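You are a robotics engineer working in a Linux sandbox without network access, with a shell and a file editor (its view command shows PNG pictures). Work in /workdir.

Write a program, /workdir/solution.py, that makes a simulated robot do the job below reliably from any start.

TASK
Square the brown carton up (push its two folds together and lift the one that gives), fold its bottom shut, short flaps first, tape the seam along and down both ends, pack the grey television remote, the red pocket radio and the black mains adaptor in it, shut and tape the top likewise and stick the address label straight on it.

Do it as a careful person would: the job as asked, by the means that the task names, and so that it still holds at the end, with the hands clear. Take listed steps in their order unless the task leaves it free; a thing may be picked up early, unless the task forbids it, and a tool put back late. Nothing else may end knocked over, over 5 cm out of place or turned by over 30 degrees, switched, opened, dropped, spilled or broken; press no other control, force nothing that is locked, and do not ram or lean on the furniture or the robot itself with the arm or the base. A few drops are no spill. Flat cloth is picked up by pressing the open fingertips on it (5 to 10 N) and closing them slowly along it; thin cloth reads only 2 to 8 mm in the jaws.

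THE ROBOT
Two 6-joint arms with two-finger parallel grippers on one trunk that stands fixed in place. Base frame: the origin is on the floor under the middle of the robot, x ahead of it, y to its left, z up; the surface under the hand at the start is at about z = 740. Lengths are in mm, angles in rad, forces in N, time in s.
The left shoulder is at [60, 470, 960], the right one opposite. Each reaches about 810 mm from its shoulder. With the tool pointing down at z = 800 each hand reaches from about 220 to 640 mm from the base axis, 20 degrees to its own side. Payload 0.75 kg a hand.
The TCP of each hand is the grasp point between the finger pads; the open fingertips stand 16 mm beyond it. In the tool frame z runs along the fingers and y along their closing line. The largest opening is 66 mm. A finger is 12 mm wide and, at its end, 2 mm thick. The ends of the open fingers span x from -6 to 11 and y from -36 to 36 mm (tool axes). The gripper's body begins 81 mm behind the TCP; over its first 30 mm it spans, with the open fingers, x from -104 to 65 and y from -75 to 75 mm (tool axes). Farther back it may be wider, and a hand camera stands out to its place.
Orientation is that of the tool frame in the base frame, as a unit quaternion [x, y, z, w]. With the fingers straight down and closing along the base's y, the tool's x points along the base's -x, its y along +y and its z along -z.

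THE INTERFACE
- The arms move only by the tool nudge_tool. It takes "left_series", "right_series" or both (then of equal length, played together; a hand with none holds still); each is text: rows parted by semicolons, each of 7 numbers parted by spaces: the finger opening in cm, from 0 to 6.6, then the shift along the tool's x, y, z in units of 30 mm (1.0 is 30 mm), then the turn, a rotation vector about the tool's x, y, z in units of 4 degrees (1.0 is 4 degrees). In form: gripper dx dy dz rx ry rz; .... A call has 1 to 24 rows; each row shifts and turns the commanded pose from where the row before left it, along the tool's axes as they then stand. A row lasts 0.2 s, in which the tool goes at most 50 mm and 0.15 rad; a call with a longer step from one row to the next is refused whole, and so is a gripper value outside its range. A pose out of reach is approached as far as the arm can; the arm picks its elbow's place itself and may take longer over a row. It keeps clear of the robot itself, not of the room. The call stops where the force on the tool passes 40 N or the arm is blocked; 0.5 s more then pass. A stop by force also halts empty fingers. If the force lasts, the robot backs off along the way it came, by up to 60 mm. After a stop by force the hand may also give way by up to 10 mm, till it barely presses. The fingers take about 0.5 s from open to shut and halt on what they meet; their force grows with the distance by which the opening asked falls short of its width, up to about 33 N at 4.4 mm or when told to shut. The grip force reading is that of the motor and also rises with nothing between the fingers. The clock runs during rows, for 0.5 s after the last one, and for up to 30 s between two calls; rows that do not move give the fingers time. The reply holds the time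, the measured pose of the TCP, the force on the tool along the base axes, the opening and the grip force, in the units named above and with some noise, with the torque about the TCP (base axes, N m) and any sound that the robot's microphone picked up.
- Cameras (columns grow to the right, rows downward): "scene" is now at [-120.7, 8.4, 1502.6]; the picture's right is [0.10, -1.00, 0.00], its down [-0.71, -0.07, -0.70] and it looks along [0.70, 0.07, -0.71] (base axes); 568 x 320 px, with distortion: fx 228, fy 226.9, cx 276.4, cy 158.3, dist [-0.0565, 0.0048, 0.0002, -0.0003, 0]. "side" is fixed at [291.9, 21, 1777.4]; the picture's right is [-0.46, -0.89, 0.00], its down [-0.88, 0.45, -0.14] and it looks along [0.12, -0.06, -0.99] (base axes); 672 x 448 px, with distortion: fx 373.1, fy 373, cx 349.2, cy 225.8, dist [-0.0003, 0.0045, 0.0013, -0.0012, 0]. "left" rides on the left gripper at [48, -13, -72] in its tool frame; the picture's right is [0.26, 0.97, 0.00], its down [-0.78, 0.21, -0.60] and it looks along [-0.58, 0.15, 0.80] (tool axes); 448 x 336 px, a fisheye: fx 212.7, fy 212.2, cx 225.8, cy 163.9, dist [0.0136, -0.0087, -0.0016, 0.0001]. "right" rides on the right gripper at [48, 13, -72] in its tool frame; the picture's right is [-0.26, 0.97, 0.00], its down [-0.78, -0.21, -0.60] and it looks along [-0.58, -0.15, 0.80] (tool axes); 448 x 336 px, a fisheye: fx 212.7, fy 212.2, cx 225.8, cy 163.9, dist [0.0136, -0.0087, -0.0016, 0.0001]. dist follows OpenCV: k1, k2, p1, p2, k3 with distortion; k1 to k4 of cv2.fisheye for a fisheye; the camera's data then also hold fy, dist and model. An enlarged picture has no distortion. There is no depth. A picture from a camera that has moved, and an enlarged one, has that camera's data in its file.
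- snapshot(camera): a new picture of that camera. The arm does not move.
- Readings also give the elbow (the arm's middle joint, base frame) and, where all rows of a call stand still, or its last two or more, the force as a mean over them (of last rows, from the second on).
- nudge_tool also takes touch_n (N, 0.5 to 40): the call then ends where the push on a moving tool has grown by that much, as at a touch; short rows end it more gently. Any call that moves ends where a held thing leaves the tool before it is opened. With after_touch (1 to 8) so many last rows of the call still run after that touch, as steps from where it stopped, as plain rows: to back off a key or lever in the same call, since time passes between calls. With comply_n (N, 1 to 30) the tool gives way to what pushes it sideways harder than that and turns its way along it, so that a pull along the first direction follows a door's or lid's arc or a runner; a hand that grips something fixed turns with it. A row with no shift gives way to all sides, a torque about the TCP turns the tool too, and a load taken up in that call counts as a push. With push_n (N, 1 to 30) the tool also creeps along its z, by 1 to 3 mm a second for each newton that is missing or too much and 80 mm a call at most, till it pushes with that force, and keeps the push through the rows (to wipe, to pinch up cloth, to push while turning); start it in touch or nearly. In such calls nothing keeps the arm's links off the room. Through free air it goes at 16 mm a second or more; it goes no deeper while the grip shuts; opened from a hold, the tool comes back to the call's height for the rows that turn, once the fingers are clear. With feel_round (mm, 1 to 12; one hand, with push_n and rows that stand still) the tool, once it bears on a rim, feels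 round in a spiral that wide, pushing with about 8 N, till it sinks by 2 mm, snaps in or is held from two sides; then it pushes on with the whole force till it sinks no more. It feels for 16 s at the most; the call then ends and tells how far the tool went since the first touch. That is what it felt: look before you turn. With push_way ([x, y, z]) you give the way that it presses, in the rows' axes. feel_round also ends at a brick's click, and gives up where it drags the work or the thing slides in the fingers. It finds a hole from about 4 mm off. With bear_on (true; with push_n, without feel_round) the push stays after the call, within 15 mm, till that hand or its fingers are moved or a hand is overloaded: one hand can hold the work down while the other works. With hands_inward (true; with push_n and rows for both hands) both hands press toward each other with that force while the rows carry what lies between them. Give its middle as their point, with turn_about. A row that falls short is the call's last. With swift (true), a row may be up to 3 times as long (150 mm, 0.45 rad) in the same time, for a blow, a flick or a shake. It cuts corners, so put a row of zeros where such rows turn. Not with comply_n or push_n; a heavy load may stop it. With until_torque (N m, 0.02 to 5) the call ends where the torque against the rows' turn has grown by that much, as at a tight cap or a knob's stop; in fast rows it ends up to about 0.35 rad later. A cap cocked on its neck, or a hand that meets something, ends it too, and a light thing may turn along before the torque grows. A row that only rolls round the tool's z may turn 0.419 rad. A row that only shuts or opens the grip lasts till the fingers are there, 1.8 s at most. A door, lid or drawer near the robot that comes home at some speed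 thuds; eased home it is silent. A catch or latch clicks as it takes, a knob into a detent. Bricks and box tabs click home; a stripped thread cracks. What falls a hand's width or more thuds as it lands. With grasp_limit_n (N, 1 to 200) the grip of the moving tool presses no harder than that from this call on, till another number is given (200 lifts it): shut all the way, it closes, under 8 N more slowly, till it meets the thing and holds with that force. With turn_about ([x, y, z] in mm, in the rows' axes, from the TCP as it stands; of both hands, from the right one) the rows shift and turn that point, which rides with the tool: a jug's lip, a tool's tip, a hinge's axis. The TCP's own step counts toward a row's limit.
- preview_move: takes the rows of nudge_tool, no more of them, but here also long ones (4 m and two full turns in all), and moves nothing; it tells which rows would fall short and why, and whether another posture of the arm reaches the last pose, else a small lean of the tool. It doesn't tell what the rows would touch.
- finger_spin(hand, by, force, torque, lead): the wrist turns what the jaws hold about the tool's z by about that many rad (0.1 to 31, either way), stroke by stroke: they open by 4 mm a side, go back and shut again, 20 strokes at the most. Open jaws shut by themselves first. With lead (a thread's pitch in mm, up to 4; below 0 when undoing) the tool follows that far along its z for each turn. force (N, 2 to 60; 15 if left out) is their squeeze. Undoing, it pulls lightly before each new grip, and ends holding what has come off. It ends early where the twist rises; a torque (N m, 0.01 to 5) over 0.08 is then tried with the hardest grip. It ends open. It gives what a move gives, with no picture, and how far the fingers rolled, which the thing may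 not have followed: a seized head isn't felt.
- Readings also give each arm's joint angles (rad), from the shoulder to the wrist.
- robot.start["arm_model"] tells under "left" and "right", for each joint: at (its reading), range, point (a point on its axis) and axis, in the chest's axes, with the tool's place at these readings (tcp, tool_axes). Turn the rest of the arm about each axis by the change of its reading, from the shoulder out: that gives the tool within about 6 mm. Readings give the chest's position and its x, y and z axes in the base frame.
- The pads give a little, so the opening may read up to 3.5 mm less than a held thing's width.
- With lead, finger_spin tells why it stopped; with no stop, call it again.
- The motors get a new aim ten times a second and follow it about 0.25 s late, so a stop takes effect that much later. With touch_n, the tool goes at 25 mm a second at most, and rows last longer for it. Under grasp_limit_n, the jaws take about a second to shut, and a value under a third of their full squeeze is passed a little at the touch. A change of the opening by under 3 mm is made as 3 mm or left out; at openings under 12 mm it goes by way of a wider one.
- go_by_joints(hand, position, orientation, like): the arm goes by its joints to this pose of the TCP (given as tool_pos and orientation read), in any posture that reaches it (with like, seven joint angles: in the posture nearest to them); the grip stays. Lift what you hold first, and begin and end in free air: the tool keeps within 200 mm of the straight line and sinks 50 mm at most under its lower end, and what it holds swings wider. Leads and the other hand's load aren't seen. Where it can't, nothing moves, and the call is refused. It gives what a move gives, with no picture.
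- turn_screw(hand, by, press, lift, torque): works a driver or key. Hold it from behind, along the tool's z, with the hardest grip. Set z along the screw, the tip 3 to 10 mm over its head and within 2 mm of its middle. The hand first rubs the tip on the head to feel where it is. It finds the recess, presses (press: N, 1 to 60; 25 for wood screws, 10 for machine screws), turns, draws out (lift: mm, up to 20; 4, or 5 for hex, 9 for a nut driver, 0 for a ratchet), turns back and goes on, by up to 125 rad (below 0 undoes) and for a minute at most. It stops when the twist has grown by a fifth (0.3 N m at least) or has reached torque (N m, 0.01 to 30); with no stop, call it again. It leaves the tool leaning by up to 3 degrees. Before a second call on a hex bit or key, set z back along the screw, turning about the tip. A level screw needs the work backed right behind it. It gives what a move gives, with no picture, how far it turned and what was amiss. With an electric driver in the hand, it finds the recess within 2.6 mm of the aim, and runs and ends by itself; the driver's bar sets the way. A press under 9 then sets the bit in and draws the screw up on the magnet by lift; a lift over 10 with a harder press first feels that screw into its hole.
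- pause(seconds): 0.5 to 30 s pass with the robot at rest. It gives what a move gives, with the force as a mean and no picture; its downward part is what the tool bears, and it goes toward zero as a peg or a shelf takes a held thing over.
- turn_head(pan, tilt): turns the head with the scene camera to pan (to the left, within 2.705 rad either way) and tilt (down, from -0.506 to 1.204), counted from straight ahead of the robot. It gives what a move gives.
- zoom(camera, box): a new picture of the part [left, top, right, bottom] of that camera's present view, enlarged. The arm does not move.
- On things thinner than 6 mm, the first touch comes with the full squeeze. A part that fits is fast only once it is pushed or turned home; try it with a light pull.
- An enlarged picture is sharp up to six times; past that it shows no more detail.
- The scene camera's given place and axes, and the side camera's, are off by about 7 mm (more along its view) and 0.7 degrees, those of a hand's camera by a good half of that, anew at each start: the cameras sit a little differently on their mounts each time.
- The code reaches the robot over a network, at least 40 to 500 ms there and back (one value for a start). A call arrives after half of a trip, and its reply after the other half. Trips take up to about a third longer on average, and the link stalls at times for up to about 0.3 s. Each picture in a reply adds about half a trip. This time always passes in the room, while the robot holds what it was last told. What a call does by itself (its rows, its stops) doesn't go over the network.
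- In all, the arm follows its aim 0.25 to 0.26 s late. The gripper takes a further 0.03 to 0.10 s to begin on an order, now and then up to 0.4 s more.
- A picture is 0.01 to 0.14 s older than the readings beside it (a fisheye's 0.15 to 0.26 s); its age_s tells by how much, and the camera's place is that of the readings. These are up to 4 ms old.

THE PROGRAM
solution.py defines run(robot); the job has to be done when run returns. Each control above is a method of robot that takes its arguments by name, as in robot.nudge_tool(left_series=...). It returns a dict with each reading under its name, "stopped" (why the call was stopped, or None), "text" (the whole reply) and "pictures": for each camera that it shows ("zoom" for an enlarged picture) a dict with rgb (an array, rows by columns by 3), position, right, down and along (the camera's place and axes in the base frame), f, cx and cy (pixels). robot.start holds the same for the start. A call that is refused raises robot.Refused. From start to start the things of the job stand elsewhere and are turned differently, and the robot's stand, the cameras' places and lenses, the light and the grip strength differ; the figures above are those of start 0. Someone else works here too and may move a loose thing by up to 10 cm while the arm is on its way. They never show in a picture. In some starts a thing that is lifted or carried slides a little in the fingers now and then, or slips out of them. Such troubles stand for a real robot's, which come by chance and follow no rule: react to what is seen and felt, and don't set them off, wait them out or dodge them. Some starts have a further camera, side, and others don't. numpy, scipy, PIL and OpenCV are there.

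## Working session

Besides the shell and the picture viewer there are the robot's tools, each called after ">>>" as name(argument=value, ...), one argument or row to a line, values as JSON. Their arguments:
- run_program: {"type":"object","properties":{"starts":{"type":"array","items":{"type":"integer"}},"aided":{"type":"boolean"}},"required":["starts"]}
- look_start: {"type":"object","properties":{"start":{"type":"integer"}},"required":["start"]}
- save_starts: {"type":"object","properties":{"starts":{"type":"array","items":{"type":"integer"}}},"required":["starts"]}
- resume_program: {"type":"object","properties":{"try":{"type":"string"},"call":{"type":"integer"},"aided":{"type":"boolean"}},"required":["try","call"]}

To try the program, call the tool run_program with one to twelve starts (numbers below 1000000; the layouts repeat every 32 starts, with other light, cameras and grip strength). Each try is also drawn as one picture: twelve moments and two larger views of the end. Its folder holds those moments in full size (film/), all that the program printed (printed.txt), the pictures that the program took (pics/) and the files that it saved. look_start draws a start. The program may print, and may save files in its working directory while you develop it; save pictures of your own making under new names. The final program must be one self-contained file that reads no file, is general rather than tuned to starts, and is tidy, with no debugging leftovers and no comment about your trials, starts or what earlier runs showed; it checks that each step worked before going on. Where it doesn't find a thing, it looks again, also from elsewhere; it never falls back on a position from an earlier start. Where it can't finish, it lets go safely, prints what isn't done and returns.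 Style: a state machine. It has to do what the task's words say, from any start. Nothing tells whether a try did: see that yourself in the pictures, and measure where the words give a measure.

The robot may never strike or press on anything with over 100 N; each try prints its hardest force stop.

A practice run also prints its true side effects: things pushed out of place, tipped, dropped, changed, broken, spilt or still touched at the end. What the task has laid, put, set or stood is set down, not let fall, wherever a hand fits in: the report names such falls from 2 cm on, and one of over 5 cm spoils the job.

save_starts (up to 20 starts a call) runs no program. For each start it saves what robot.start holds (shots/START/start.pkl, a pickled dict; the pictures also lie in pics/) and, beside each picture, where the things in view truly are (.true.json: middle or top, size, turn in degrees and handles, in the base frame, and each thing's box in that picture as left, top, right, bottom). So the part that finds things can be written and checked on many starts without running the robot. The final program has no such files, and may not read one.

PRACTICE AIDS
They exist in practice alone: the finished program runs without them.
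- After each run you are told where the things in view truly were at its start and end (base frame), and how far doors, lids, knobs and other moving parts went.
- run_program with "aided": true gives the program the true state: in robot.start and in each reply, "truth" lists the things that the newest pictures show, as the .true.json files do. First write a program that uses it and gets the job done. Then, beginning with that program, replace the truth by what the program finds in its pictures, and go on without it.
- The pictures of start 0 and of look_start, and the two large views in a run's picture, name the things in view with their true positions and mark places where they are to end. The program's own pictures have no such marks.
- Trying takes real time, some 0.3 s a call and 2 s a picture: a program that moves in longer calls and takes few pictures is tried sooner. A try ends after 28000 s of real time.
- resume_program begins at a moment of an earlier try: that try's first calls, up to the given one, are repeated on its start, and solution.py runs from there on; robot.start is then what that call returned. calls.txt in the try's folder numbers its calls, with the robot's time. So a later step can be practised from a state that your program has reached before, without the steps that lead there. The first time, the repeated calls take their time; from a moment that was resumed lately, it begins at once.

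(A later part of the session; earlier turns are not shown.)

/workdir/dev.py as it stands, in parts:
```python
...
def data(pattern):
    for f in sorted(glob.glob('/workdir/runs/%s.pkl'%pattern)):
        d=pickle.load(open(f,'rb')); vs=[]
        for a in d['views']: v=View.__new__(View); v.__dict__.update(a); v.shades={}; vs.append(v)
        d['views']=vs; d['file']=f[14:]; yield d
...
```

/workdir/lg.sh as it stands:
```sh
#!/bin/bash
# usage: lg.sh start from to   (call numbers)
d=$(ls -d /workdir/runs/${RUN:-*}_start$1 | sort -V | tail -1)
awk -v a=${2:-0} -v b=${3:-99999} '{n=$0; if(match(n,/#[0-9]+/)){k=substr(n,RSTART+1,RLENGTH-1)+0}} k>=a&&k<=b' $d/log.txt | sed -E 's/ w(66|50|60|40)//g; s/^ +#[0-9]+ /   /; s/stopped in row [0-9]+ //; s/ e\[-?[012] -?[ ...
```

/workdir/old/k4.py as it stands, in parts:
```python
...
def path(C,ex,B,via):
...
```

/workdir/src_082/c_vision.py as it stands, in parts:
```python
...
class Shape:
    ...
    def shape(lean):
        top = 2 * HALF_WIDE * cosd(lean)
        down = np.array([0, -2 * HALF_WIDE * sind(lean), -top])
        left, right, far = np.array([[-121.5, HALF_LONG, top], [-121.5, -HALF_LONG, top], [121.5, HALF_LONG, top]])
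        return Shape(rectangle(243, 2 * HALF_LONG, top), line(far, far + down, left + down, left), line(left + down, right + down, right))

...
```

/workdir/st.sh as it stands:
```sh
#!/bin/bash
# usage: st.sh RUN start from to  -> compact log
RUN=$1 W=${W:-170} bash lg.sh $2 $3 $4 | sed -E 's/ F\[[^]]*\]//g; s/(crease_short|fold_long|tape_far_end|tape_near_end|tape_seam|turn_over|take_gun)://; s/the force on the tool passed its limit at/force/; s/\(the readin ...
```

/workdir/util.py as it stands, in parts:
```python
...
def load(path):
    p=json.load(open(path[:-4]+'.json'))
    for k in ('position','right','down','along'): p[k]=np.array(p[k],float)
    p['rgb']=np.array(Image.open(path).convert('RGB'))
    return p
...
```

View /workdir/runs/084_start160/film.png

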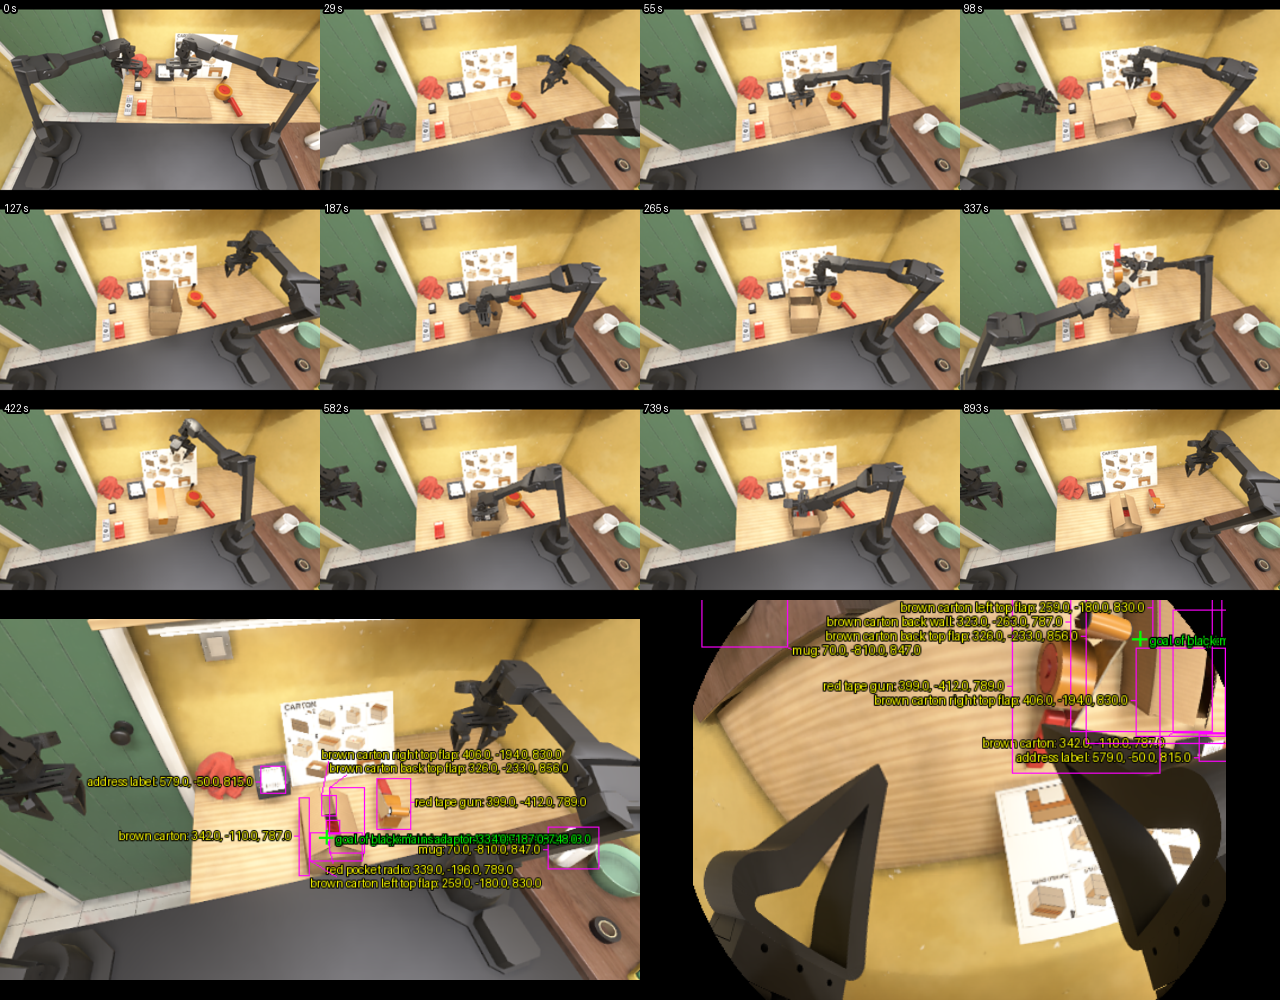

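```bash
cd /workdir; grep -E ">> (take_gun|tape|return_gun):|thud" runs/0[5-8]*/log.txt | cut -c1-150 | head -30; echo; for s in 160 178 171; do grep -E "take_gun:3(87|90|91)|tape:4" runs/084_start$s/log.txt | cut -c1-120; echo; done; ls runs/084_start178 runs/084_start178/pics | head -30; ls runs/084_start178/data | tail -22
```

```text
runs/057_start13/log.txt:     #180 heard: thud, thud
runs/057_start13/log.txt:     #199 heard: thud, thud
runs/067_start51/log.txt:  #257 >> tape: the roller is not on the lid
runs/067_start51/log.txt:  #330 >> tape: the roller is not on the lid
runs/067_start53/log.txt:  #174 >> tape: the right hand does not reach [ 626.  -94. 1194.]
runs/067_start59/log.txt:  #331 >> take_gun: the arm was stopped in row 7 (right hand): the held thing left the tool; the commanded pose is now the me
runs/067_start59/log.txt:  #366 >> tape: the roller is not on the lid
runs/078_start64/log.txt:  #503 >> tape: the right wrist cannot follow to [  55. -141.  998.]
runs/078_start64/log.txt:  #582 >> tape: the right wrist cannot follow to [  55. -133.  998.]
runs/078_start64/log.txt:  #663 >> tape: the right wrist cannot follow to [  53. -136.  998.]
runs/078_start66/log.txt:  #573 >> tape: the right wrist cannot follow to [  70. -125.  998.]
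runs/078_start66/log.txt:  #652 >> tape: the right wrist cannot follow to [  70. -110.  998.]
runs/078_start69/log.txt:  #484 >> take_gun: the arm was stopped in row 6 (right hand): the held thing left the tool; the commanded pose is now the me
runs/078_start69/log.txt:  #532 >> tape: the roller is not on the lid
runs/078_start69/log.txt:     #581 heard: thud / STOP stopped in row 8 (right hand): the held thing left the tool; the commanded pose is now the
runs/078_start69/log.txt:  #581 >> tape: the arm was stopped in row 8 (right hand): the held thing left the tool; the commanded pose is now the measur
runs/078_start70/log.txt:  #543 >> tape: the roller is not on the lid
runs/078_start74/log.txt:  #587 >> tape: the roller is not on the lid
runs/078_start74/log.txt:  #660 >> tape: the roller is not on the lid
runs/078_start78/log.txt:  #488 >> tape: the right wrist cannot follow to [ 92. -83. 998.]
runs/078_start78/log.txt:  #570 >> tape: the right wrist cannot follow to [ 92. -82. 998.]
runs/078_start78/log.txt:  #661 >> tape: the right wrist cannot follow to [ 174. -116. 1018.]
runs/080_start117/log.txt:  #570 >> tape: the arm was stopped in row 3 (right hand): the arm was blocked; the commanded pose is now the measured one
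runs/080_start117/log.txt:  #634 >> tape: the arm was stopped in row 3 (right hand): the arm was blocked; the commanded pose is now the measured one
runs/080_start98/log.txt:  #601 >> tape: the roller is not on the lid
runs/080_start98/log.txt:  #677 >> tape: the right hand does not reach [ 558.   85. 1122.]
runs/080_start99/log.txt:  #475 >> tape: the roller is not on the lid
runs/084_start160/log.txt:  #462 >> take_gun: the arm was stopped in row 3 (right hand): the held thing left the tool; the commanded pose is now the m
runs/084_start160/log.txt:  #474 >> take_gun: the gun is not to be seen
runs/084_start160/log.txt:  #482 >> take_gun: the gun is not to be seen

#164 take_gun:387 |R[359 -486 747] e[-0 0 -1] F[-1 2 7] w22
#165 take_gun:390 |R[441 -420 964] e[0 2 -4] F[2 0 0] w22
#166 take_gun:391 |R[443 -422 1180] e[2 -0 -8] F[-1 -0 -13] w22
#167 tape:404 |R[153 -2 73] e[1 1 -8] F[-19 -4 -5] w22
#169 tape:404 |R[152 -3 66] e[4 2 -16] F[2 0 -14] w22
#460 take_gun:387 |R[365 -478 747] e[-1 1 -1] F[10 -0 8] w22
#461 take_gun:390 |R[442 -420 965] e[2 1 -2] F[4 -1 2] w28

#157 take_gun:387 |R[348 -523 747] e[-3 -3 -1] F[-2 -0 6] w22
#158 take_gun:390 |R[442 -420 965] e[1 1 -2] F[3 0 1] w22
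#159 take_gun:391 |R[442 -421 1182] e[2 0 -6] F[-0 -2 -13] w22
#160 tape:404 |R[150 -2 71] e[-1 2 -10] F[-20 -4 -7] w22
#162 tape:404 |R[152 -2 65] e[3 2 -16] F[1 0 -13] w22
#452 take_gun:387 |R[359 -515 747] e[-0 -1 -1] F[-11 0 7] w22
#453 take_gun:390 |R[439 -420 964] e[-2 1 -4] F[3 -0 0] w22
#454 take_gun:391 |R[443 -420 1180] e[2 1 -8] F[1 -2 -13] w22

#152 take_gun:387 |R[347 -488 747] e[0 -2 -1] F[-5 1 6] w22
#153 take_gun:390 |R[441 -419 965] e[0 3 -3] F[4 -2 0] w22
#154 take_gun:391 |R[442 -421 1181] e[1 -0 -7] F[-2 -1 -14] w22
#155 tape:404 |R[154 -2 72] e[1 1 -9] F[-20 -6 -7] w22
#157 tape:404 |R[152 -3 66] e[4 1 -15] F[2 0 -13] w22
#472 take_gun:387 |R[362 -481 747] e[-0 -2 -1] F[7 0 9] w22
#473 take_gun:390 |R[441 -421 964] e[0 0 -4] F[4 -1 -1] w22
#474 take_gun:391 |R[443 -422 1180] e[2 -1 -8] F[-1 -1 -13] w22
#475 tape:404 |R[152 -1 73] e[1 2 -8] F[-18 -3 -2] w22
#477 tape:404 |R[151 -3 67] e[2 1 -14] F[2 0 -14] w22
#573 take_gun:387 |R[344 -485 749] e[-3 1 1] F[-1 -1 7] w22
#574 take_gun:390 |R[442 -421 978] e[1 0 10] F[5 -2 -0] w22
#575 take_gun:391 |R[445 -422 1194] e[4 -1 6] F[-0 -0 -12] w22
#576 tape:404 |R[152 -2 88] e[1 2 8] F[-18 -5 -3] w22
#578 tape:404 |R[152 -4 82] e[3 1 0] F[-1 0 -15] w22

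runs/084_start178:
calls.txt
data
film
film.png
log.txt
pics
printed.txt
solution.py

runs/084_start178/pics:
000_left.json
000_left.png
000_right.json
000_right.png
000_scene.json
000_scene.png
000_side.json
000_side.png
004_left.json
004_left.png
005_right.json
005_right.png
007_left.json
007_left.png
008_right.json
008_right.png
011_left.json
011_left.png
012_right.json
369_open-carton.pkl
372_radio.pkl
373_open-carton.pkl
394_open-carton.pkl
402_open-carton.pkl
403_open-carton.pkl
424_open-carton.pkl
443_shut-carton.pkl
444_after-check_lid.pkl
445_gun.pkl
449_gun.pkl
466_misc.pkl
471_shut-carton.pkl
478_misc.pkl
479_open-carton.pkl
498_shut-carton.pkl
499_after-check_lid.pkl
506_gun.pkl
514_gun.pkl
522_gun.pkl
530_gun.pkl
538_gun.pkl
```

View /workdir/runs/084_start178/film.png

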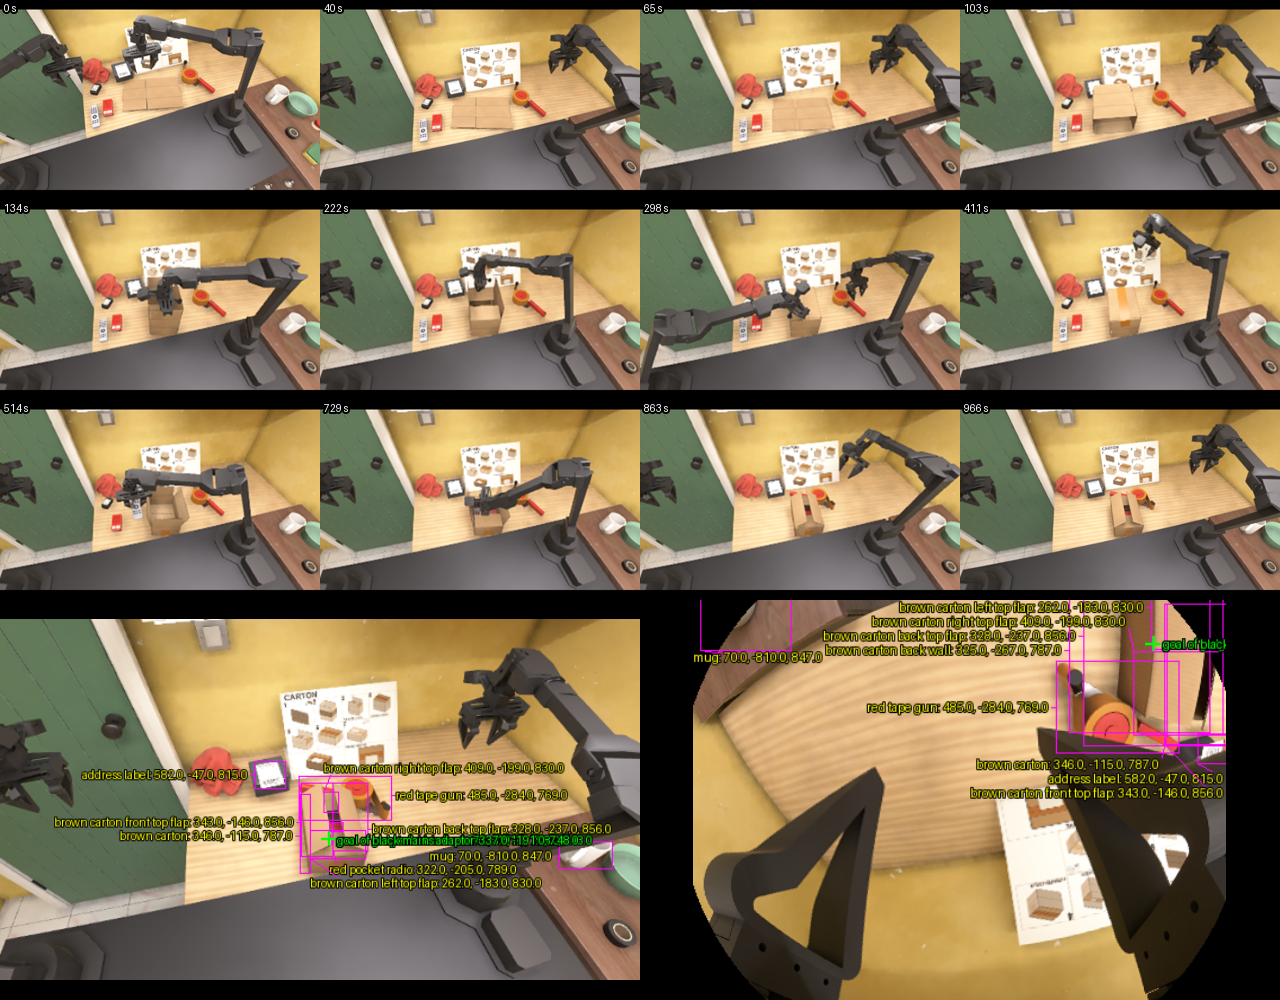

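```bash
cd /workdir; cat src/c_vision.py
```

```text
# ---------------------------------------------------------------- pictures

class View:
    """A picture and its camera: a fisheye, or a pinhole for an enlarged picture."""

    def __init__(self, picture, camera, joints=None):
        self.rgb, self.camera, self.joints = np.asarray(picture['rgb']), camera, joints
        self.focal = np.array([picture['f'], picture.get('fy', picture['f'])])
        self.centre = np.array([picture['cx'], picture['cy']])
        self.bulge = np.r_[picture['dist'][::-1], 1] if picture.get('model') == 'fisheye' else None
        self.given = np.array(picture['position'], float), np.array([picture[k] for k in ('right', 'down', 'along')], float).T
        self.position, self.axes = self.given
        self.slopes, self.shades = {}, {}

    def correct(self, errors):
        """Puts the camera where it truly was, given its shift, its turn and, on a hand, the joints' offsets."""
        error = errors[self.camera]
        position, axes = self.given
        turn = Rotation.from_rotvec(error[3:6]).as_matrix()
        if self.joints is None:
            self.position, self.axes = position + error[:3], turn @ axes
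        else:
            (p0, a0), (p1, a1) = forward(self.camera, self.joints), forward(self.camera, self.joints + error[6:])
            self.position, self.axes = p1 + a1 @ (a0.T @ (position - p0) + error[:3]), a1 @ turn @ a0.T @ axes
        return self

    def pixels(self, points):
        seen = (points - self.position) @ self.axes
        if self.bulge is None:
            return seen[..., :2] / seen[..., 2:] * self.focal + self.centre
        off = np.linalg.norm(seen[..., :2], axis=-1, keepdims=True) + 1e-9
        angle = np.arctan2(off, seen[..., 2:])
        return seen[..., :2] / off * angle * np.polyval(self.bulge, angle**2) * self.focal + self.centre

    def rays(self, pixels):
        """Unit directions in the camera's own axes."""
        flat = (pixels - self.centre) / self.focal
        off = np.linalg.norm(flat, axis=1, keepdims=True) + 1e-9
        angle = np.arctan(off) if self.bulge is None else off
        for _ in range(0 if self.bulge is None else 8):
            angle = off / np.polyval(self.bulge, angle**2)
        return np.c_[flat / off * np.sin(angle), np.cos(angle)]

    def shade(self, name, points):
        """From 0 to 1, how clearly the picture shows that shade at the points. What is out of view counts as middling."""
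        if not self.shades:
            red, green, blue = np.moveaxis(cv2.GaussianBlur(self.rgb, (0, 0), 0.8) + np.float32(5), 2, 0)
            dark = np.interp(np.maximum(red, blue), (95, 135), (1, 0))
            orange = np.interp(blue / green, (0.47, 0.6), (1, 0)) * np.interp(green / red, (0.75, 0.83), (1, 0))
            shades = dict(dark=dark, orange=orange, red=np.interp(green / red, (0.53, 0.66), (1, 0)) * (1 - orange),
                          pale=np.interp(blue / red, (0.7, 0.84), (0, 1)) * (1 - dark))
            shades['wood'] = 1 - np.max(list(shades.values()), 0)
            self.shades = {shade: np.pad(image[1:-1, 1:-1], 1, constant_values=0.7) for shade, image in shades.items()}
        return self.sample(self.shades[name], points)

    def sample(self, image, points):
        spot = np.clip(self.pixels(points) + 0.5, 0, np.array(image.shape[1::-1]) - 1).astype(int)
        return image[spot[..., 1], spot[..., 0]]

    def taped(self, box, spots):
        """The share of spots (along, up) on the carton's middle line that are redder than the card either side, or shine."""
        image = np.log(cv2.GaussianBlur(self.rgb, (0, 0), 0.8) + 5.0)
        middle, *sides = (np.array([self.sample(image, box.grid([along], acrosses, up)).mean(0) for along, up in spots])
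                          for acrosses in ((-12, -6, 6, 12), (-36, -40, -44), (36, 40, 44)))
        gain = middle - sides
        return np.mean(((gain[..., 0] - gain.min(2) > 0.07) | (gain.max(2) > 0.05)).all(0))

    def edges(self, pieces, blur):
        """From 0 to 1, how clearly an edge runs along each straight piece, given by its two ends."""
        if blur not in self.slopes:
            fine = cv2.resize(np.log(self.rgb.astype(np.float32) + 25), None, fx=2, fy=2, interpolation=cv2.INTER_CUBIC)
            fine = cv2.GaussianBlur(fine, (0, 0), 2 * blur)
            slope = np.stack(np.gradient(fine, axis=(1, 0)), 2) * 5 * np.hypot(blur, 0.8)
            self.slopes[blur] = np.pad(slope[1:-1, 1:-1], ((1, 1), (1, 1), (0, 0), (0, 0)))
        slope = self.slopes[blur]
        ends = (2 * self.pixels(pieces) + 1).astype(np.float32)
        run = ends[..., 1, :] - ends[..., 0, :]
        mean = 0
        for part in 0.1, 0.3, 0.5, 0.7, 0.9:
            spot = np.clip((ends[..., 0, :] + part * run).astype(int), 0, np.array(slope.shape[1::-1]) - 1)
            mean = mean + slope[spot[..., 1], spot[..., 0]] / 5
        run = (run / (np.linalg.norm(run, axis=-1, keepdims=True) + 1e-6))[..., None]
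        across = np.linalg.norm(mean[..., 0, :] * run[..., 1, :] - mean[..., 1, :] * run[..., 0, :], axis=-1)
        along = np.linalg.norm((mean * run).sum(-2), axis=-1)
        strength = np.maximum(0, across - along)
        return np.where(abs(mean).any((-1, -2)), strength / (strength + 0.15), 0.4)


class Views:
    """Several pictures, taken as one. They are blurred a little, since cameras never agree exactly."""

    def __init__(self, *views):
        self.views = views

    def edges(self, pieces, blur):
        return np.mean([view.edges(pieces, max(blur, 1.5)) for view in self.views], 0)


# ---------------------------------------------------------------- self-calibration

HAND_ERROR = np.r_[4, 4, 4, np.array([0.5, 0.5, 0.5, 1.2, 0.5, 0.7, 3, 3, 3]) * DEG]
USUAL_ERROR = np.r_[HAND_ERROR, HAND_ERROR, 7, 7, 7, np.full(3, 0.7 * DEG)]


def matches(views):
    """Rows of two views' numbers and the rays along which they see the same detail."""
    sift, features, found = cv2.SIFT_create(1200, contrastThreshold=0.02), [], []
    for view in views:
        points, looks = sift.detectAndCompute(cv2.cvtColor(view.rgb, cv2.COLOR_RGB2GRAY), None)
        require(len(points) > 1, 'the %s camera shows nothing' % view.camera)
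        pixels = np.array([point.pt for point in points]) - 0.25
        features.append((pixels, np.sqrt(looks / looks.sum(1, keepdims=True)), view.rays(pixels)))
    for i, j in itertools.combinations(range(len(views)), 2):
        (pixels_a, looks_a, rays_a), (pixels_b, looks_b, rays_b) = features[i], features[j]
        base = views[j].position - views[i].position
        if np.linalg.norm(base) < 20:
            continue
        alike = looks_a @ looks_b.T
        two = np.argpartition(-alike, 1, 1)[:, :2]
        apart, partner = np.sqrt(2 - 2 * np.take_along_axis(alike, two, 1).clip(max=1)), two[:, 0]
        sure = (apart[:, 0] < 0.75 * apart[:, 1]) & (alike.argmax(0)[partner] == np.arange(len(alike)))
        if views[i].camera == views[j].camera:
            sure &= np.linalg.norm(pixels_a - pixels_b[partner], axis=1) > 4
        rays_a, rays_b = rays_a[sure], rays_b[partner[sure]]
        a, b = rays_a @ views[i].axes.T, rays_b @ views[j].axes.T
        cos = (a * b).sum(1)
        depth = np.array([a @ base - cos * (b @ base), cos * (a @ base) - b @ base]) / (1 - cos**2 + 1e-9)
        gap = np.linalg.norm(depth[0, :, None] * a - depth[1, :, None] * b - base, axis=1)
        meet = (depth.min(0) > 120) & (depth.max(0) < 1500) & (gap < 15 + 0.14 * depth.min(0))
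        found.append(np.c_[np.tile([i, j], (meet.sum(), 1)), rays_a[meet], rays_b[meet]])
    return np.vstack(found)


def camera_errors(views):
    """The errors of joints and camera mounts with which the rays meet best, and how many pairs then do."""
    pairs = matches(views)
    i, j = pairs[:, :2].T.astype(int)

    def errors(x):
        return dict(zip(HANDS + ('scene',), np.split(x * USUAL_ERROR, (12, 24))))

    def misses(x):
        for view in views:
            view.correct(errors(x))
        places, axes = np.array([view.position for view in views]), np.array([view.axes for view in views])
        a, b = np.einsum('nij,nj->ni', axes[i], pairs[:, 2:5]), np.einsum('nij,nj->ni', axes[j], pairs[:, 5:])
        base = places[j] - places[i]
        return 212 * (np.cross(a, b) * base).sum(1) / np.sqrt((np.cross(base, a)**2 + np.cross(base, b)**2).sum(1))

    x = np.zeros(len(USUAL_ERROR))
    for scale in np.repeat([10, 4, 1.5, 0.6], 3):
        miss = misses(x)
        weight = 0.25 / (scale**2 + miss**2)
        change = np.stack([(misses(x + step) - miss) * 1000 for step in np.eye(len(x)) / 1000], 1)
        x = x - np.linalg.solve(change.T @ (change * weight[:, None]) + np.eye(len(x)), change.T @ (weight * miss) + x)
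    return errors(x), (abs(misses(x)) < 1).sum()


# ---------------------------------------------------------------- shapes

def line(*corners, piece=35):
    """The straight pieces of a line through the corners."""
    pieces = []
    for a, b in zip(corners, corners[1:]):
        points = np.linspace(a, b, max(1, round(np.linalg.norm(np.subtract(a, b)) / piece)) + 1)
        pieces += zip(points, points[1:])
    return np.array(pieces)


def rectangle(length, width, up, middle=(0, 0), piece=30):
    corners = (1, 1), (1, -1), (-1, -1), (-1, 1), (1, 1)
    return line(*[(middle[0] + length * a / 2, middle[1] + width * b / 2, up) for a, b in corners], piece=piece)


def circle(radius, up):
    return line(*[radius * heading(angle) + up * Z for angle in range(0, 361, 30)])


def spots(*outlines):
    return np.concatenate(outlines).mean(1)


class Shape:
    """How a thing looks: straight pieces of its edges, and spots by the shades that they have."""

    def __init__(self, *edges, **shades):
        self.edges, self.shades = np.concatenate(edges), shades
        self.per_mm = 1 / DEG / np.linalg.norm(self.edges[..., :2], axis=-1).max()

    def match(self, view, poses, blur=None):
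        """From 0 to 1, how well the picture shows the thing at each pose: x, y, z and yaw. No blur leaves out the edges."""
        if len(poses) > 2000:
            return np.concatenate([self.match(view, some, blur) for some in np.array_split(poses, len(poses) // 1000)])
        scores = [view.shade(name, placed(points, poses)).mean(1) for name, points in self.shades.items()]
        scores = [np.mean(scores, 0)] if scores else []
        if blur:
            scores.append(view.edges(placed(self.edges, poses), blur).mean(1))
        return np.mean(scores, 0)

    def fits(self, view, guess, reach, turn):
        """The places within reach and turn of the guess where the picture shows the thing best."""
        stages = [(12, None), (4.5, 2)] if self.shades else [(5.5, 2)]
        stages += [(1.4, 1.2), (0.4, 0.7)]
        step, blur = stages[0]
        poses = nearby(np.r_[guess.origin, guess.yaw], reach, step, turn, step * self.per_mm)
        scores, fits = self.match(view, poses, blur), []
        apart = 1.6 * step * np.array([1, 1, 1, self.per_mm])
        for _ in range(5):
            pose = poses[scores.argmax()]
            scores[(abs(poses - pose) < apart).all(1)] = 0
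            for step, blur in stages[1:]:
                close = nearby(pose, 3.1 * step, step, min(turn, 3.1 * step * self.per_mm), step * self.per_mm)
                fine = self.match(view, close, blur)
                pose = close[fine.argmax()]
            fits.append(Place(pose[:3], pose[3], score=fine.max()))
        return fits

    def locate(self, view, guess, reach, turn):
        return best(self.fits(view, guess, reach, turn))


def best(places):
    return max(places, key=lambda place: place.score)


def placed(points, poses):
    poses = poses.reshape((-1,) + (1,) * (points.ndim - 1) + (4,))
    cos, sin = cosd(poses[..., 3]), sind(poses[..., 3])
    along, across, up = np.moveaxis(points, -1, 0)
    return np.stack([along * cos - across * sin, along * sin + across * cos, up + 0 * cos], -1) + poses[..., :3]


def nearby(pose, reach, step, turn, turn_step):
    shifts, turns = (size * np.arange(-(most // size), most // size + 1) for most, size in ((reach, step), (turn, turn_step)))
    return pose + np.stack(np.meshgrid(shifts, shifts, [0], turns), -1).reshape(-1, 4)


def item_shape(name, **shades):
    length, width, height = ITEMS[name]
    foot = line((-length / 2, -width / 2, 0), (-length / 2, width / 2, 0), piece=20)
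    around = spots(rectangle(length + 24, width + 24, height / 2))
    return Shape(rectangle(length, width, height, piece=22), foot, wood=around, **shades)


SHAPES = {
    'remote': item_shape('remote', pale=spots(rectangle(140, 34, 20))),
    'radio': item_shape('radio', red=spots(rectangle(68, 48, 28, (-14, 0), 15)), pale=spots(rectangle(12, 32, 28, (37, 0), 12))),
    'adaptor': item_shape('adaptor', dark=spots(rectangle(68, 41, 30, piece=15)), pale=spots(rectangle(26, 18, 30, piece=12))),
    'label': Shape(rectangle(114, 76, 0, piece=20), pale=spots(rectangle(104, 66, 0)), dark=spots(rectangle(134, 96, 0))),
    'gun': Shape(circle(55, 25), circle(38, 25), rectangle(124, 21, 15, (-121, -25)), orange=spots(circle(47, 25)),
                 red=spots(circle(25, 25), line((-70, -25, 10), (-180, -25, 10), piece=10))),
    'stuck label': Shape(rectangle(114, 76, 0, piece=20), pale=spots(rectangle(104, 66, 0))),
    'roller': Shape(line((45, 24, 30), (0, 24, 12), (-8, 24, -9), (-8, -24, -9), (0, -24, 12), (45, -24, 30), piece=16),
                    orange=spots(line((-11, 21, -4), (-11, -21, -4), piece=6), line((30, 21, 24), (30, -21, 24), piece=6))),
    'flat carton': Shape(rectangle(243, 373, 10), *[line((46 * end, 36.5, 12), (121 * end, 36.5, 12)) for end in (-1, 1)]),
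}


def fit_tube(view, guess, reach):
    """The lying tube: the place under its upper face, and how far it leans to the left."""
    def shape(lean):
        top = 2 * HALF_WIDE * cosd(lean)
        down = np.array([0, -2 * HALF_WIDE * sind(lean), -top])
        left, right, far = np.array([[-121.5, HALF_LONG, top], [-121.5, -HALF_LONG, top], [121.5, HALF_LONG, top]])
        return Shape(rectangle(243, 2 * HALF_LONG, top), line(far, far + down, left + down, left), line(left + down, right + down, right))

    fits = []
    for top in Shape(rectangle(243, 2 * HALF_LONG, 155)).fits(view, guess, reach, 20)[:3]:
        for lean in range(-32, 33, 4):
            poses = nearby(np.r_[top.origin, top.yaw], 2 + lean**2 / 40, 1.9, 0.7, 0.6)
            scores = shape(lean).match(view, poses, 1.2)
            pose = poses[scores.argmax()]
            fits.append(Place(pose[:3], pose[3], score=scores.max(), lean=lean))
    return best(fits)


def near_wall(height):
    return line(*[(0, HALF_WIDE * side, -height * low) for side, low in ((1, 0), (1, 1), (-1, 1), (-1, 0), (1, 0))])


def right_wall(height):
    return line((0, -HALF_WIDE, -height), (2 * HALF_LONG, -HALF_WIDE, -height), (2 * HALF_LONG, -HALF_WIDE, 0), piece=45)


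def fit_shut_box(view, guess, reach):
    """The carton with its upper flaps shut, given by the middle of its rim."""
    walls = [wall(guess.origin[2] - TABLE) - HALF_LONG * X for wall in (near_wall, right_wall)]
    return Shape(*walls, rectangle(222, 156, CARD, piece=40)).locate(view, guess, reach, min(25, reach / 3))


def flap_raised(view, box):
    """Whether the right long flap of a carton that should be shut stands up."""
    def edges(angle):
        corners = (-111, 0), (-111, FLAP), (111, FLAP), (111, 0)
        return line(*[box.at(along, out * sind(angle) - 77, out * cosd(angle) + 2) for along, out in corners])

    return max(view.edges(edges(angle) + shift * box.u, 1.5).mean() for angle in range(40, 64, 2) for shift in (-4, 0, 4)) > 0.48


def fit_open_box(view, guess, reach, flaps):
    """The open carton, given by the middle of its rim, with the angles of its flaps: near, far, left and right."""
    rim = guess.origin[2]
    wall = near_wall(rim - TABLE)
    short, long = (line((-half, 0), (-half, length), (half, length), (half, 0)) for half, length in ((74, 79), (111, FLAP)))
    parts = np.repeat(np.eye(5), [len(wall), len(short), len(short), len(long), len(long)], 0)

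    def match(values, blur):
        """Rows of the near wall's x, y and yaw, the long walls' yaw and four flap angles give a score for each part."""
        x, y, wall_yaw, yaw, *angles = values.T[..., None, None]
        local = [np.moveaxis(wall, -1, 0)]
        for side, angle in zip((-1, 1), angles[:2]):
            local.append((HALF_LONG + side * (112 - short[..., 1] * sind(angle)), short[..., 0], short[..., 1] * cosd(angle) - 4))
        for side, angle in zip((1, -1), angles[2:]):
            local.append((HALF_LONG + long[..., 0], side * (77 - long[..., 1] * sind(angle)), long[..., 1] * cosd(angle) + 2))
        pieces = [np.stack(np.broadcast_arrays(x + along * cosd(yaw) - across * sind(wall_yaw),
                                               y + along * sind(yaw) + across * cosd(wall_yaw), rim + up), -1)
                  for along, across, up in local]
        return view.edges(np.concatenate(pieces, 1), blur) @ parts / len(parts)

    fits = []
    for near in Shape(wall).fits(view, Place(guess.at(-HALF_LONG), guess.yaw), reach, 25):
        values = np.r_[near.origin[:2], near.yaw, near.yaw, flaps]
        for blur, step, shears, turns in (2, 2, 8, 11), (1.2, 0.8, 4, 4), (1.2, 2, 0, 48), (0.8, 0.4, 3, 3):
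            shear, turn = np.meshgrid(np.arange(-shears, shears + 1) * step, np.arange(-turns, turns + 1) * step, indexing='ij')
            trials = values + shear[..., None] * np.eye(8)[3] + turn[..., None] * (np.arange(8) > 3)
            unlikely = 0.03 * (abs(trials[..., 4:] - flaps) > 25) + (abs(trials[..., 4:] - 35) > 75)
            scores = match(trials.reshape(-1, 8), blur).reshape(*shear.shape, 5)[..., 1:] - unlikely
            row = scores.max(1).sum(1).argmax()
            values[3:] = trials[row, 0, 3], *trials[row, scores[row].argmax(0), np.arange(4, 8)]
            trials = np.tile(values, (125, 1))
            trials[:, :3] = nearby(np.insert(values[:3], 2, 0), 1.1 * step, step / 2, 1.1 * step, step / 2)[:, [0, 1, 3]]
            scores = match(trials, blur).sum(1)
            values = trials[scores.argmax()]
        x, y, _, yaw = values[:4]
        fits.append(Place([x, y, rim] + HALF_LONG * heading(yaw), yaw, score=scores.max(), flaps=values[4:]))
    return best(fits)
```

```bash
cd /workdir; cat > g1.py <<'E'
import sys; sys.path.insert(0,'/workdir')
from dev import *
ims=[]
for pat in sys.argv[1:]:
    for d in data(pat):
        print(d['file'],[(v.camera,v.rgb.shape) for v in d['views']])
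        for v in d['views']:
            im=v.rgb.astype(np.uint8); ims.append(cv2.resize(im,(int(im.shape[1]*420/im.shape[0]),420)))
rows=[];cur=[];w=0
for im in ims:
    if w+im.shape[1]>1500: rows.append(cur); cur=[]; w=0
    cur.append(im); w+=im.shape[1]
rows.append(cur)
out=np.concatenate([np.pad(np.concatenate(r,1),((0,0),(0,1500-sum(i.shape[1] for i in r)),(0,0))) for r in rows])
cv2.imwrite('m.png',out[...,::-1])
E
python3 g1.py '084_start160/data/474_gun' '084_start178/data/506_gun'
```

```text
084_start160/data/474_gun.pkl [('scene', (319, 568, 3)), ('scene', (319, 568, 3)), ('scene', (319, 568, 3)), ('right', (336, 448, 3))]
084_start178/data/506_gun.pkl [('scene', (319, 568, 3)), ('scene', (319, 568, 3)), ('scene', (319, 568, 3)), ('right', (336, 448, 3))]
```

View /workdir/m.png

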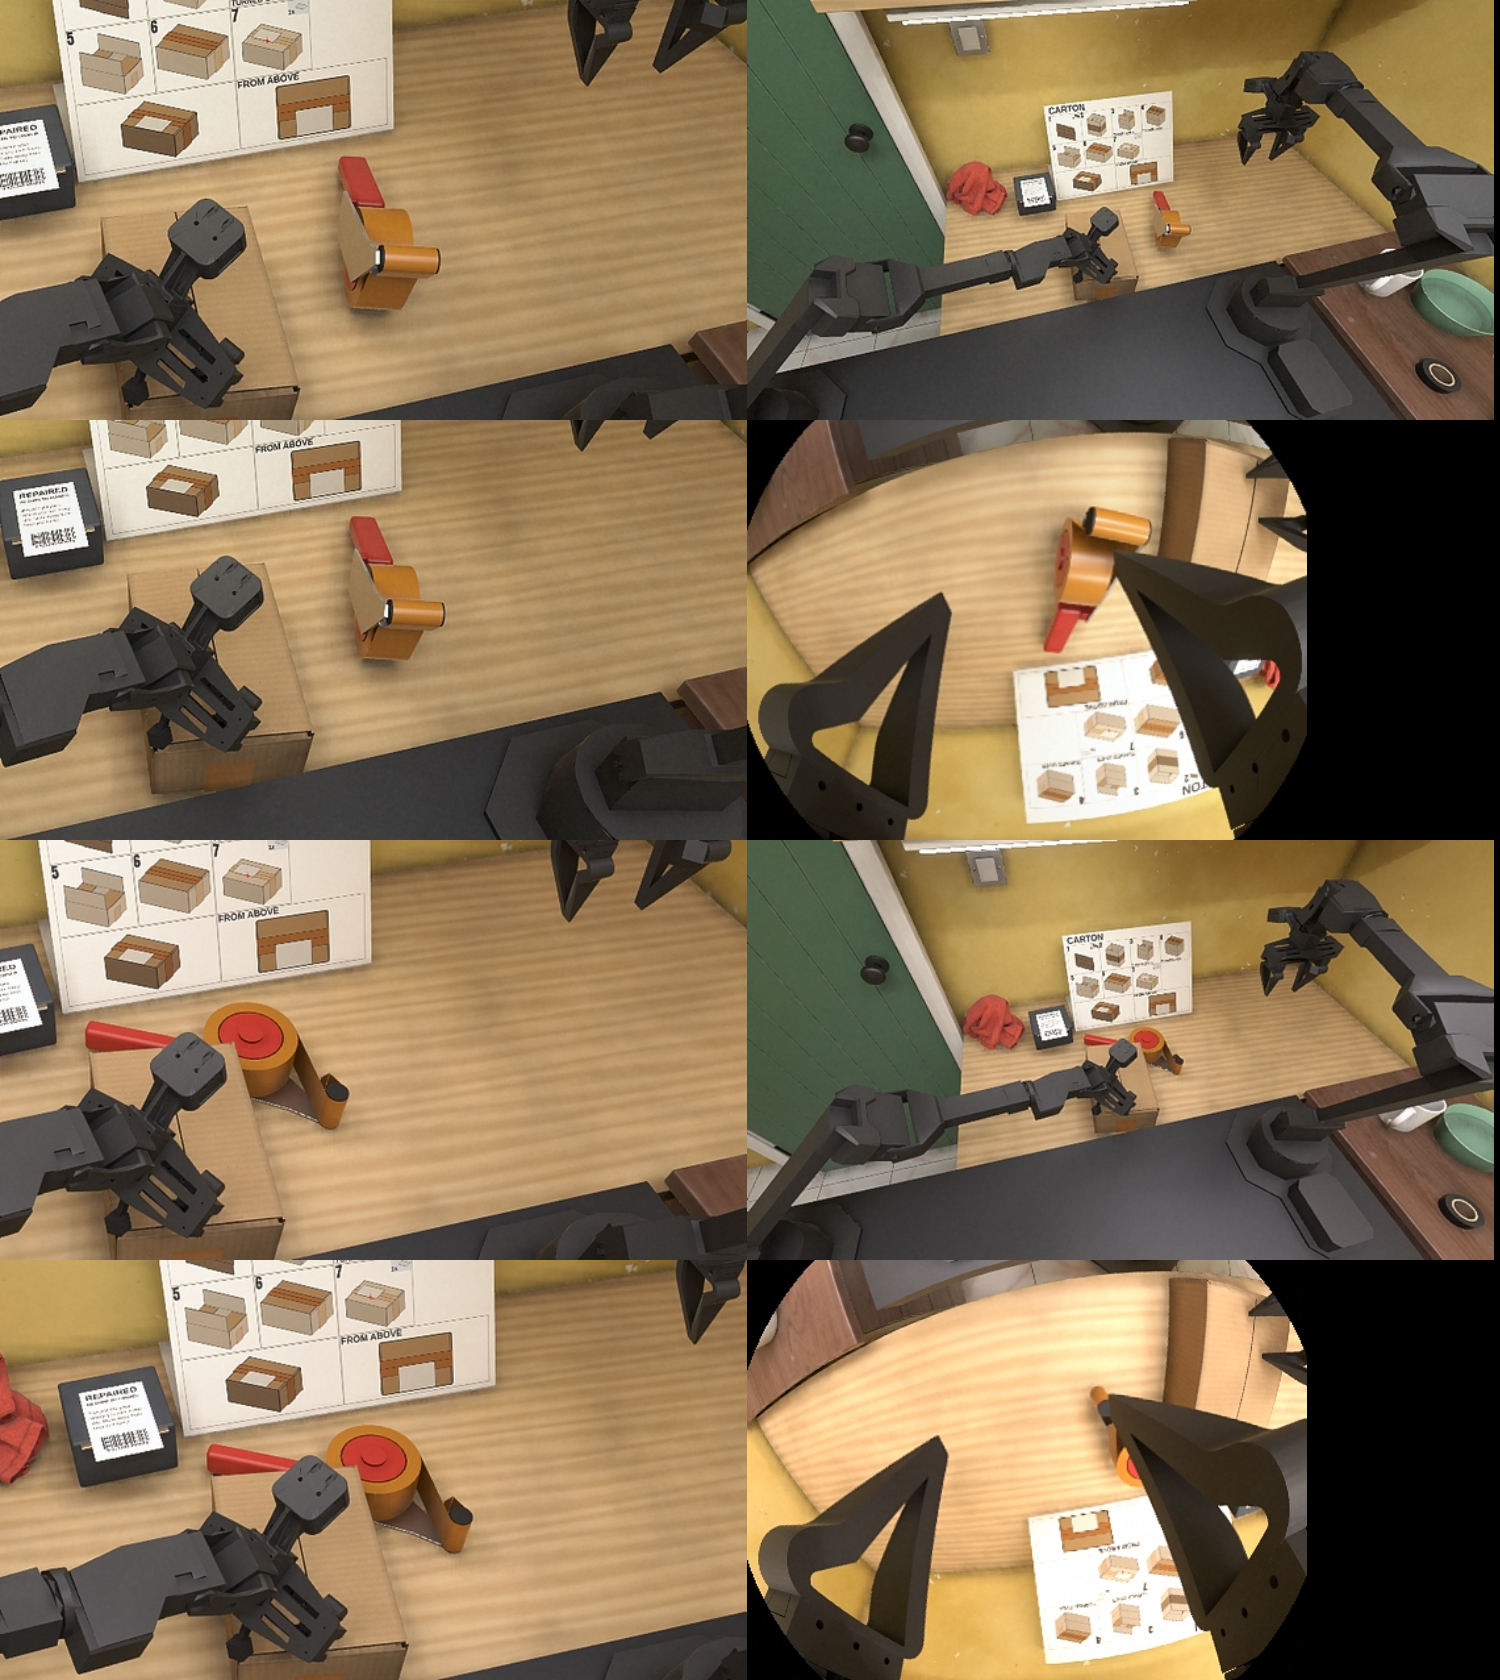

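```bash
cd /workdir; python3 - <<'E'
import json,glob
for f in glob.glob('shots/0/*/*true.json')[:1]+glob.glob('shots/0/*true.json')[:1]+glob.glob('runs/08*/pics/*true.json')[:0]:
    for t in json.load(open(f)):
        if 'gun' in t['name']: print(f,t)
E
grep -rl "tape gun" shots/*/ | head -3; sed -n 1,40p runs/078_start69/log.txt >/dev/null; W=150 ./st.sh 078 69 478 500; W=150 ./st.sh 078 69 578 600;  W=150 ./st.sh 067 59 326 345
```

```text
shots/0/pics/000_side.true.json
shots/0/pics/000_scene.true.json
shots/0/pics/000_right.true.json
#478 367 |R[401 -542 810]
#479 368 |R[401 -542 808]
   see gun (1) [496 -513] y3 s0.83 err[8 3] 0.3
#481 370 |R[401 -542 778]
#482 371 |R[400 -545 748]
#483 372 gun[-7 -3 1] a-1 b-0 T0.01 d0 |R[401 -545 748] w22
   STOP (right hand) left
   >>  the arm was (right hand) left
#485 rise:75 |L[294 -166 921] e[0 1 13] || in[366 -180 748] y-12 sq90 bt53 ft53 lt88 rt88
#486 return_gun:454 |L[328 402 1057] e[-1 1 3]
#488 return_gun:459 gun[91 148 36] a79 b1 T0.03 d0 |R[463 -421 989] e[0 0 6] w0
#489 return_gun:460 gun[70 151 37] a79 b1 T-0.02 d0 |R[464 -421 970] w0
   STOP (right hand): force 50 N (the readin
   STOP (right hand): force 48 N (the reading
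   >> letting go: the arm was (right hand): force 48 N 
#492 withdraw:66 gun[-11 -3 -32] a-1 b-2 T0.02 d0 |R[403 -519 786] e[2 1 3] w14 || in[366 -180 748] y-12 sq90 bt53 lt88 rt88
#493 rise:75 gun[-7 -6 -271] a-1 b-1 T0.02 d0 |R[402 -518 1023] e[1 1 5] w14 || in[366 -180 748] y-12 sq90 bt53 ft53 lt88 rt88
#494 let_go:58 |R[328 -537 1059] e[-1 1 5] || in[366 -180 748] y-12 sq90 bt53 lt88 rt88
== take_gun call 495 t 951
   see shut carton (2) [367 -179] y-12 s0.35 err[1 1] 0.3
   see gun (1) [494 -490] y-0 s0.89 err[6 4] 0.9
#499 366 |R[399 -516 839] || in[366 -180 748] y-12 sq90 bt53 ft53 lt88 rt88
#500 367 |R[397 -515 808] || in[366 -180 748] y-12 sq90 bt53 lt88 rt88
#578 372 gun[-6 -2 4] a-0 b-1 T-0.02 d0 |R[395 -514 746] w22
#579 375 gun[-4 -1 -13] a0 b4 T0.17 d0 |R[463 -420 960] e[0 1 -8] w22
#580 376 gun[-4 -3 -11] a0 b4 T0.11 d0 |R[466 -422 1180] e[3 -0 -8] w22
== tape call 580 t 1091
   heard: thud / STOP (right hand) left
   >> tape: the arm was (right hand) left
#582 rise:75 |L[247 -52 890] e[-1 -1 7]
#583 return_gun:454 |L[328 402 1056]
#585 rise:75 gun[193 -57 4] a-97 b-20 T0.03 d0 |R[158 -96 98] w0
#586 return_gun:458 gun[193 -56 4] a-101 b-15 T-0.11 d0 |R[168 -325 90] e[-3 1 7] w0 || in[300 -171 748] y-11 sq90 bt53 ft53 rt88
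#587 return_gun:459 gun[193 -57 4] a-102 b-15 T-0.03 d0 |R[173 -326 -54] e[1 -2 9] w0 || in[300 -171 748] y-11 sq90 bt53 ft53 lt88 rt88
#588 return_gun:460 gun[193 -56 4] a-101 b-15 T0.01 d0 |R[169 -325 -78] w0
#589 return_gun:461 gun[165 20 -67] a179 b-1 T0.13 d0 |R[361 -393 -69] w0 || in[300 -171 748] y-11 sq90 bt53 rt88
#590 return_gun:463 |R[361 -392 -69]
#591 return_gun:464 |R[365 -394 29] e[5 1 4] || in[300 -171 748] y-11 sq90 bt53 ft53 lt88 rt88
#592 return_gun:465 |R[270 -441 329] e[-2 -1 5] || in[300 -171 748] y-11 sq90 bt53 rt88
#594 let_go:58 |L[328 402 1053]
#595 let_go:58 |R[274 -438 319]
== check_tape call 595 t 1123
   see shut carton (2) [309 -82] y-11 s0.32 err[10 89] 0.1
#599 check_tape:471 |R[540 -183 1014] || in[300 -171 748] y-11 sq90 bt53 ft53 lt88 rt88
#600 check_tape:471 |R[540 -182 1014]
#326 344 |R[406 -514 807] e[-0 3 -1]
   see gun (1) [496 -470] y14 s0.82 err[10 1] 0.7
#328 346 |R[408 -513 778] e[0 4 -0]
#329 347 |R[406 -521 747] e[-2 -3 -1]
#330 348 gun[-8 -0 2] a-0 T0.02 d3 |R[407 -521 747] e[-1 -3 -2] w22 || in[340 -168 901] y-3 sq92
   STOP (right hand) left
   >>  the arm was (right hand) left
#332 rise:75 |L[281 -163 1004] e[-1 1 16] || in[340 -171 901] y-3 sq92 bb53 fb53
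#333 return_gun:464 |L[329 401 1056]
#335 return_gun:468 gun[91 143 2] a79 T0.04 d-3 |R[455 -421 989] e[1 0 6] w0
#336 return_gun:469 gun[70 148 3] a79 T-0.07 d-7 |R[454 -421 970] w0
   STOP (right hand): force 46 N (the readin
   STOP (right hand): force 49 N (the reading
   >> letting go: the arm was (right hand): force 49 N 
#339 withdraw:66 gun[-15 3 -35] a-2 T0.04 d1 |R[402 -491 785] w14 || in[340 -171 901] y-3 sq92 bb53
#340 rise:75 gun[-12 0 -274] a-2 T0.01 d-6 |R[403 -491 1023] e[1 0 3] w14 || in[340 -171 901] y-3 sq92 bb53 fb53
#341 let_go:58 |R[328 -538 1060] e[-1 1 5]
== take_gun call 342 t 612
   see shut carton (2) [345 -166] y-1 s0.40 err[6 2] 2.2
   see gun (1) [485 -441] y10 s0.90 err[8 2] 0.9Traceback (most recent call last):
  File "<stdin>", line 4, in <module>
TypeError: string indices must be integers, not 'str'
```

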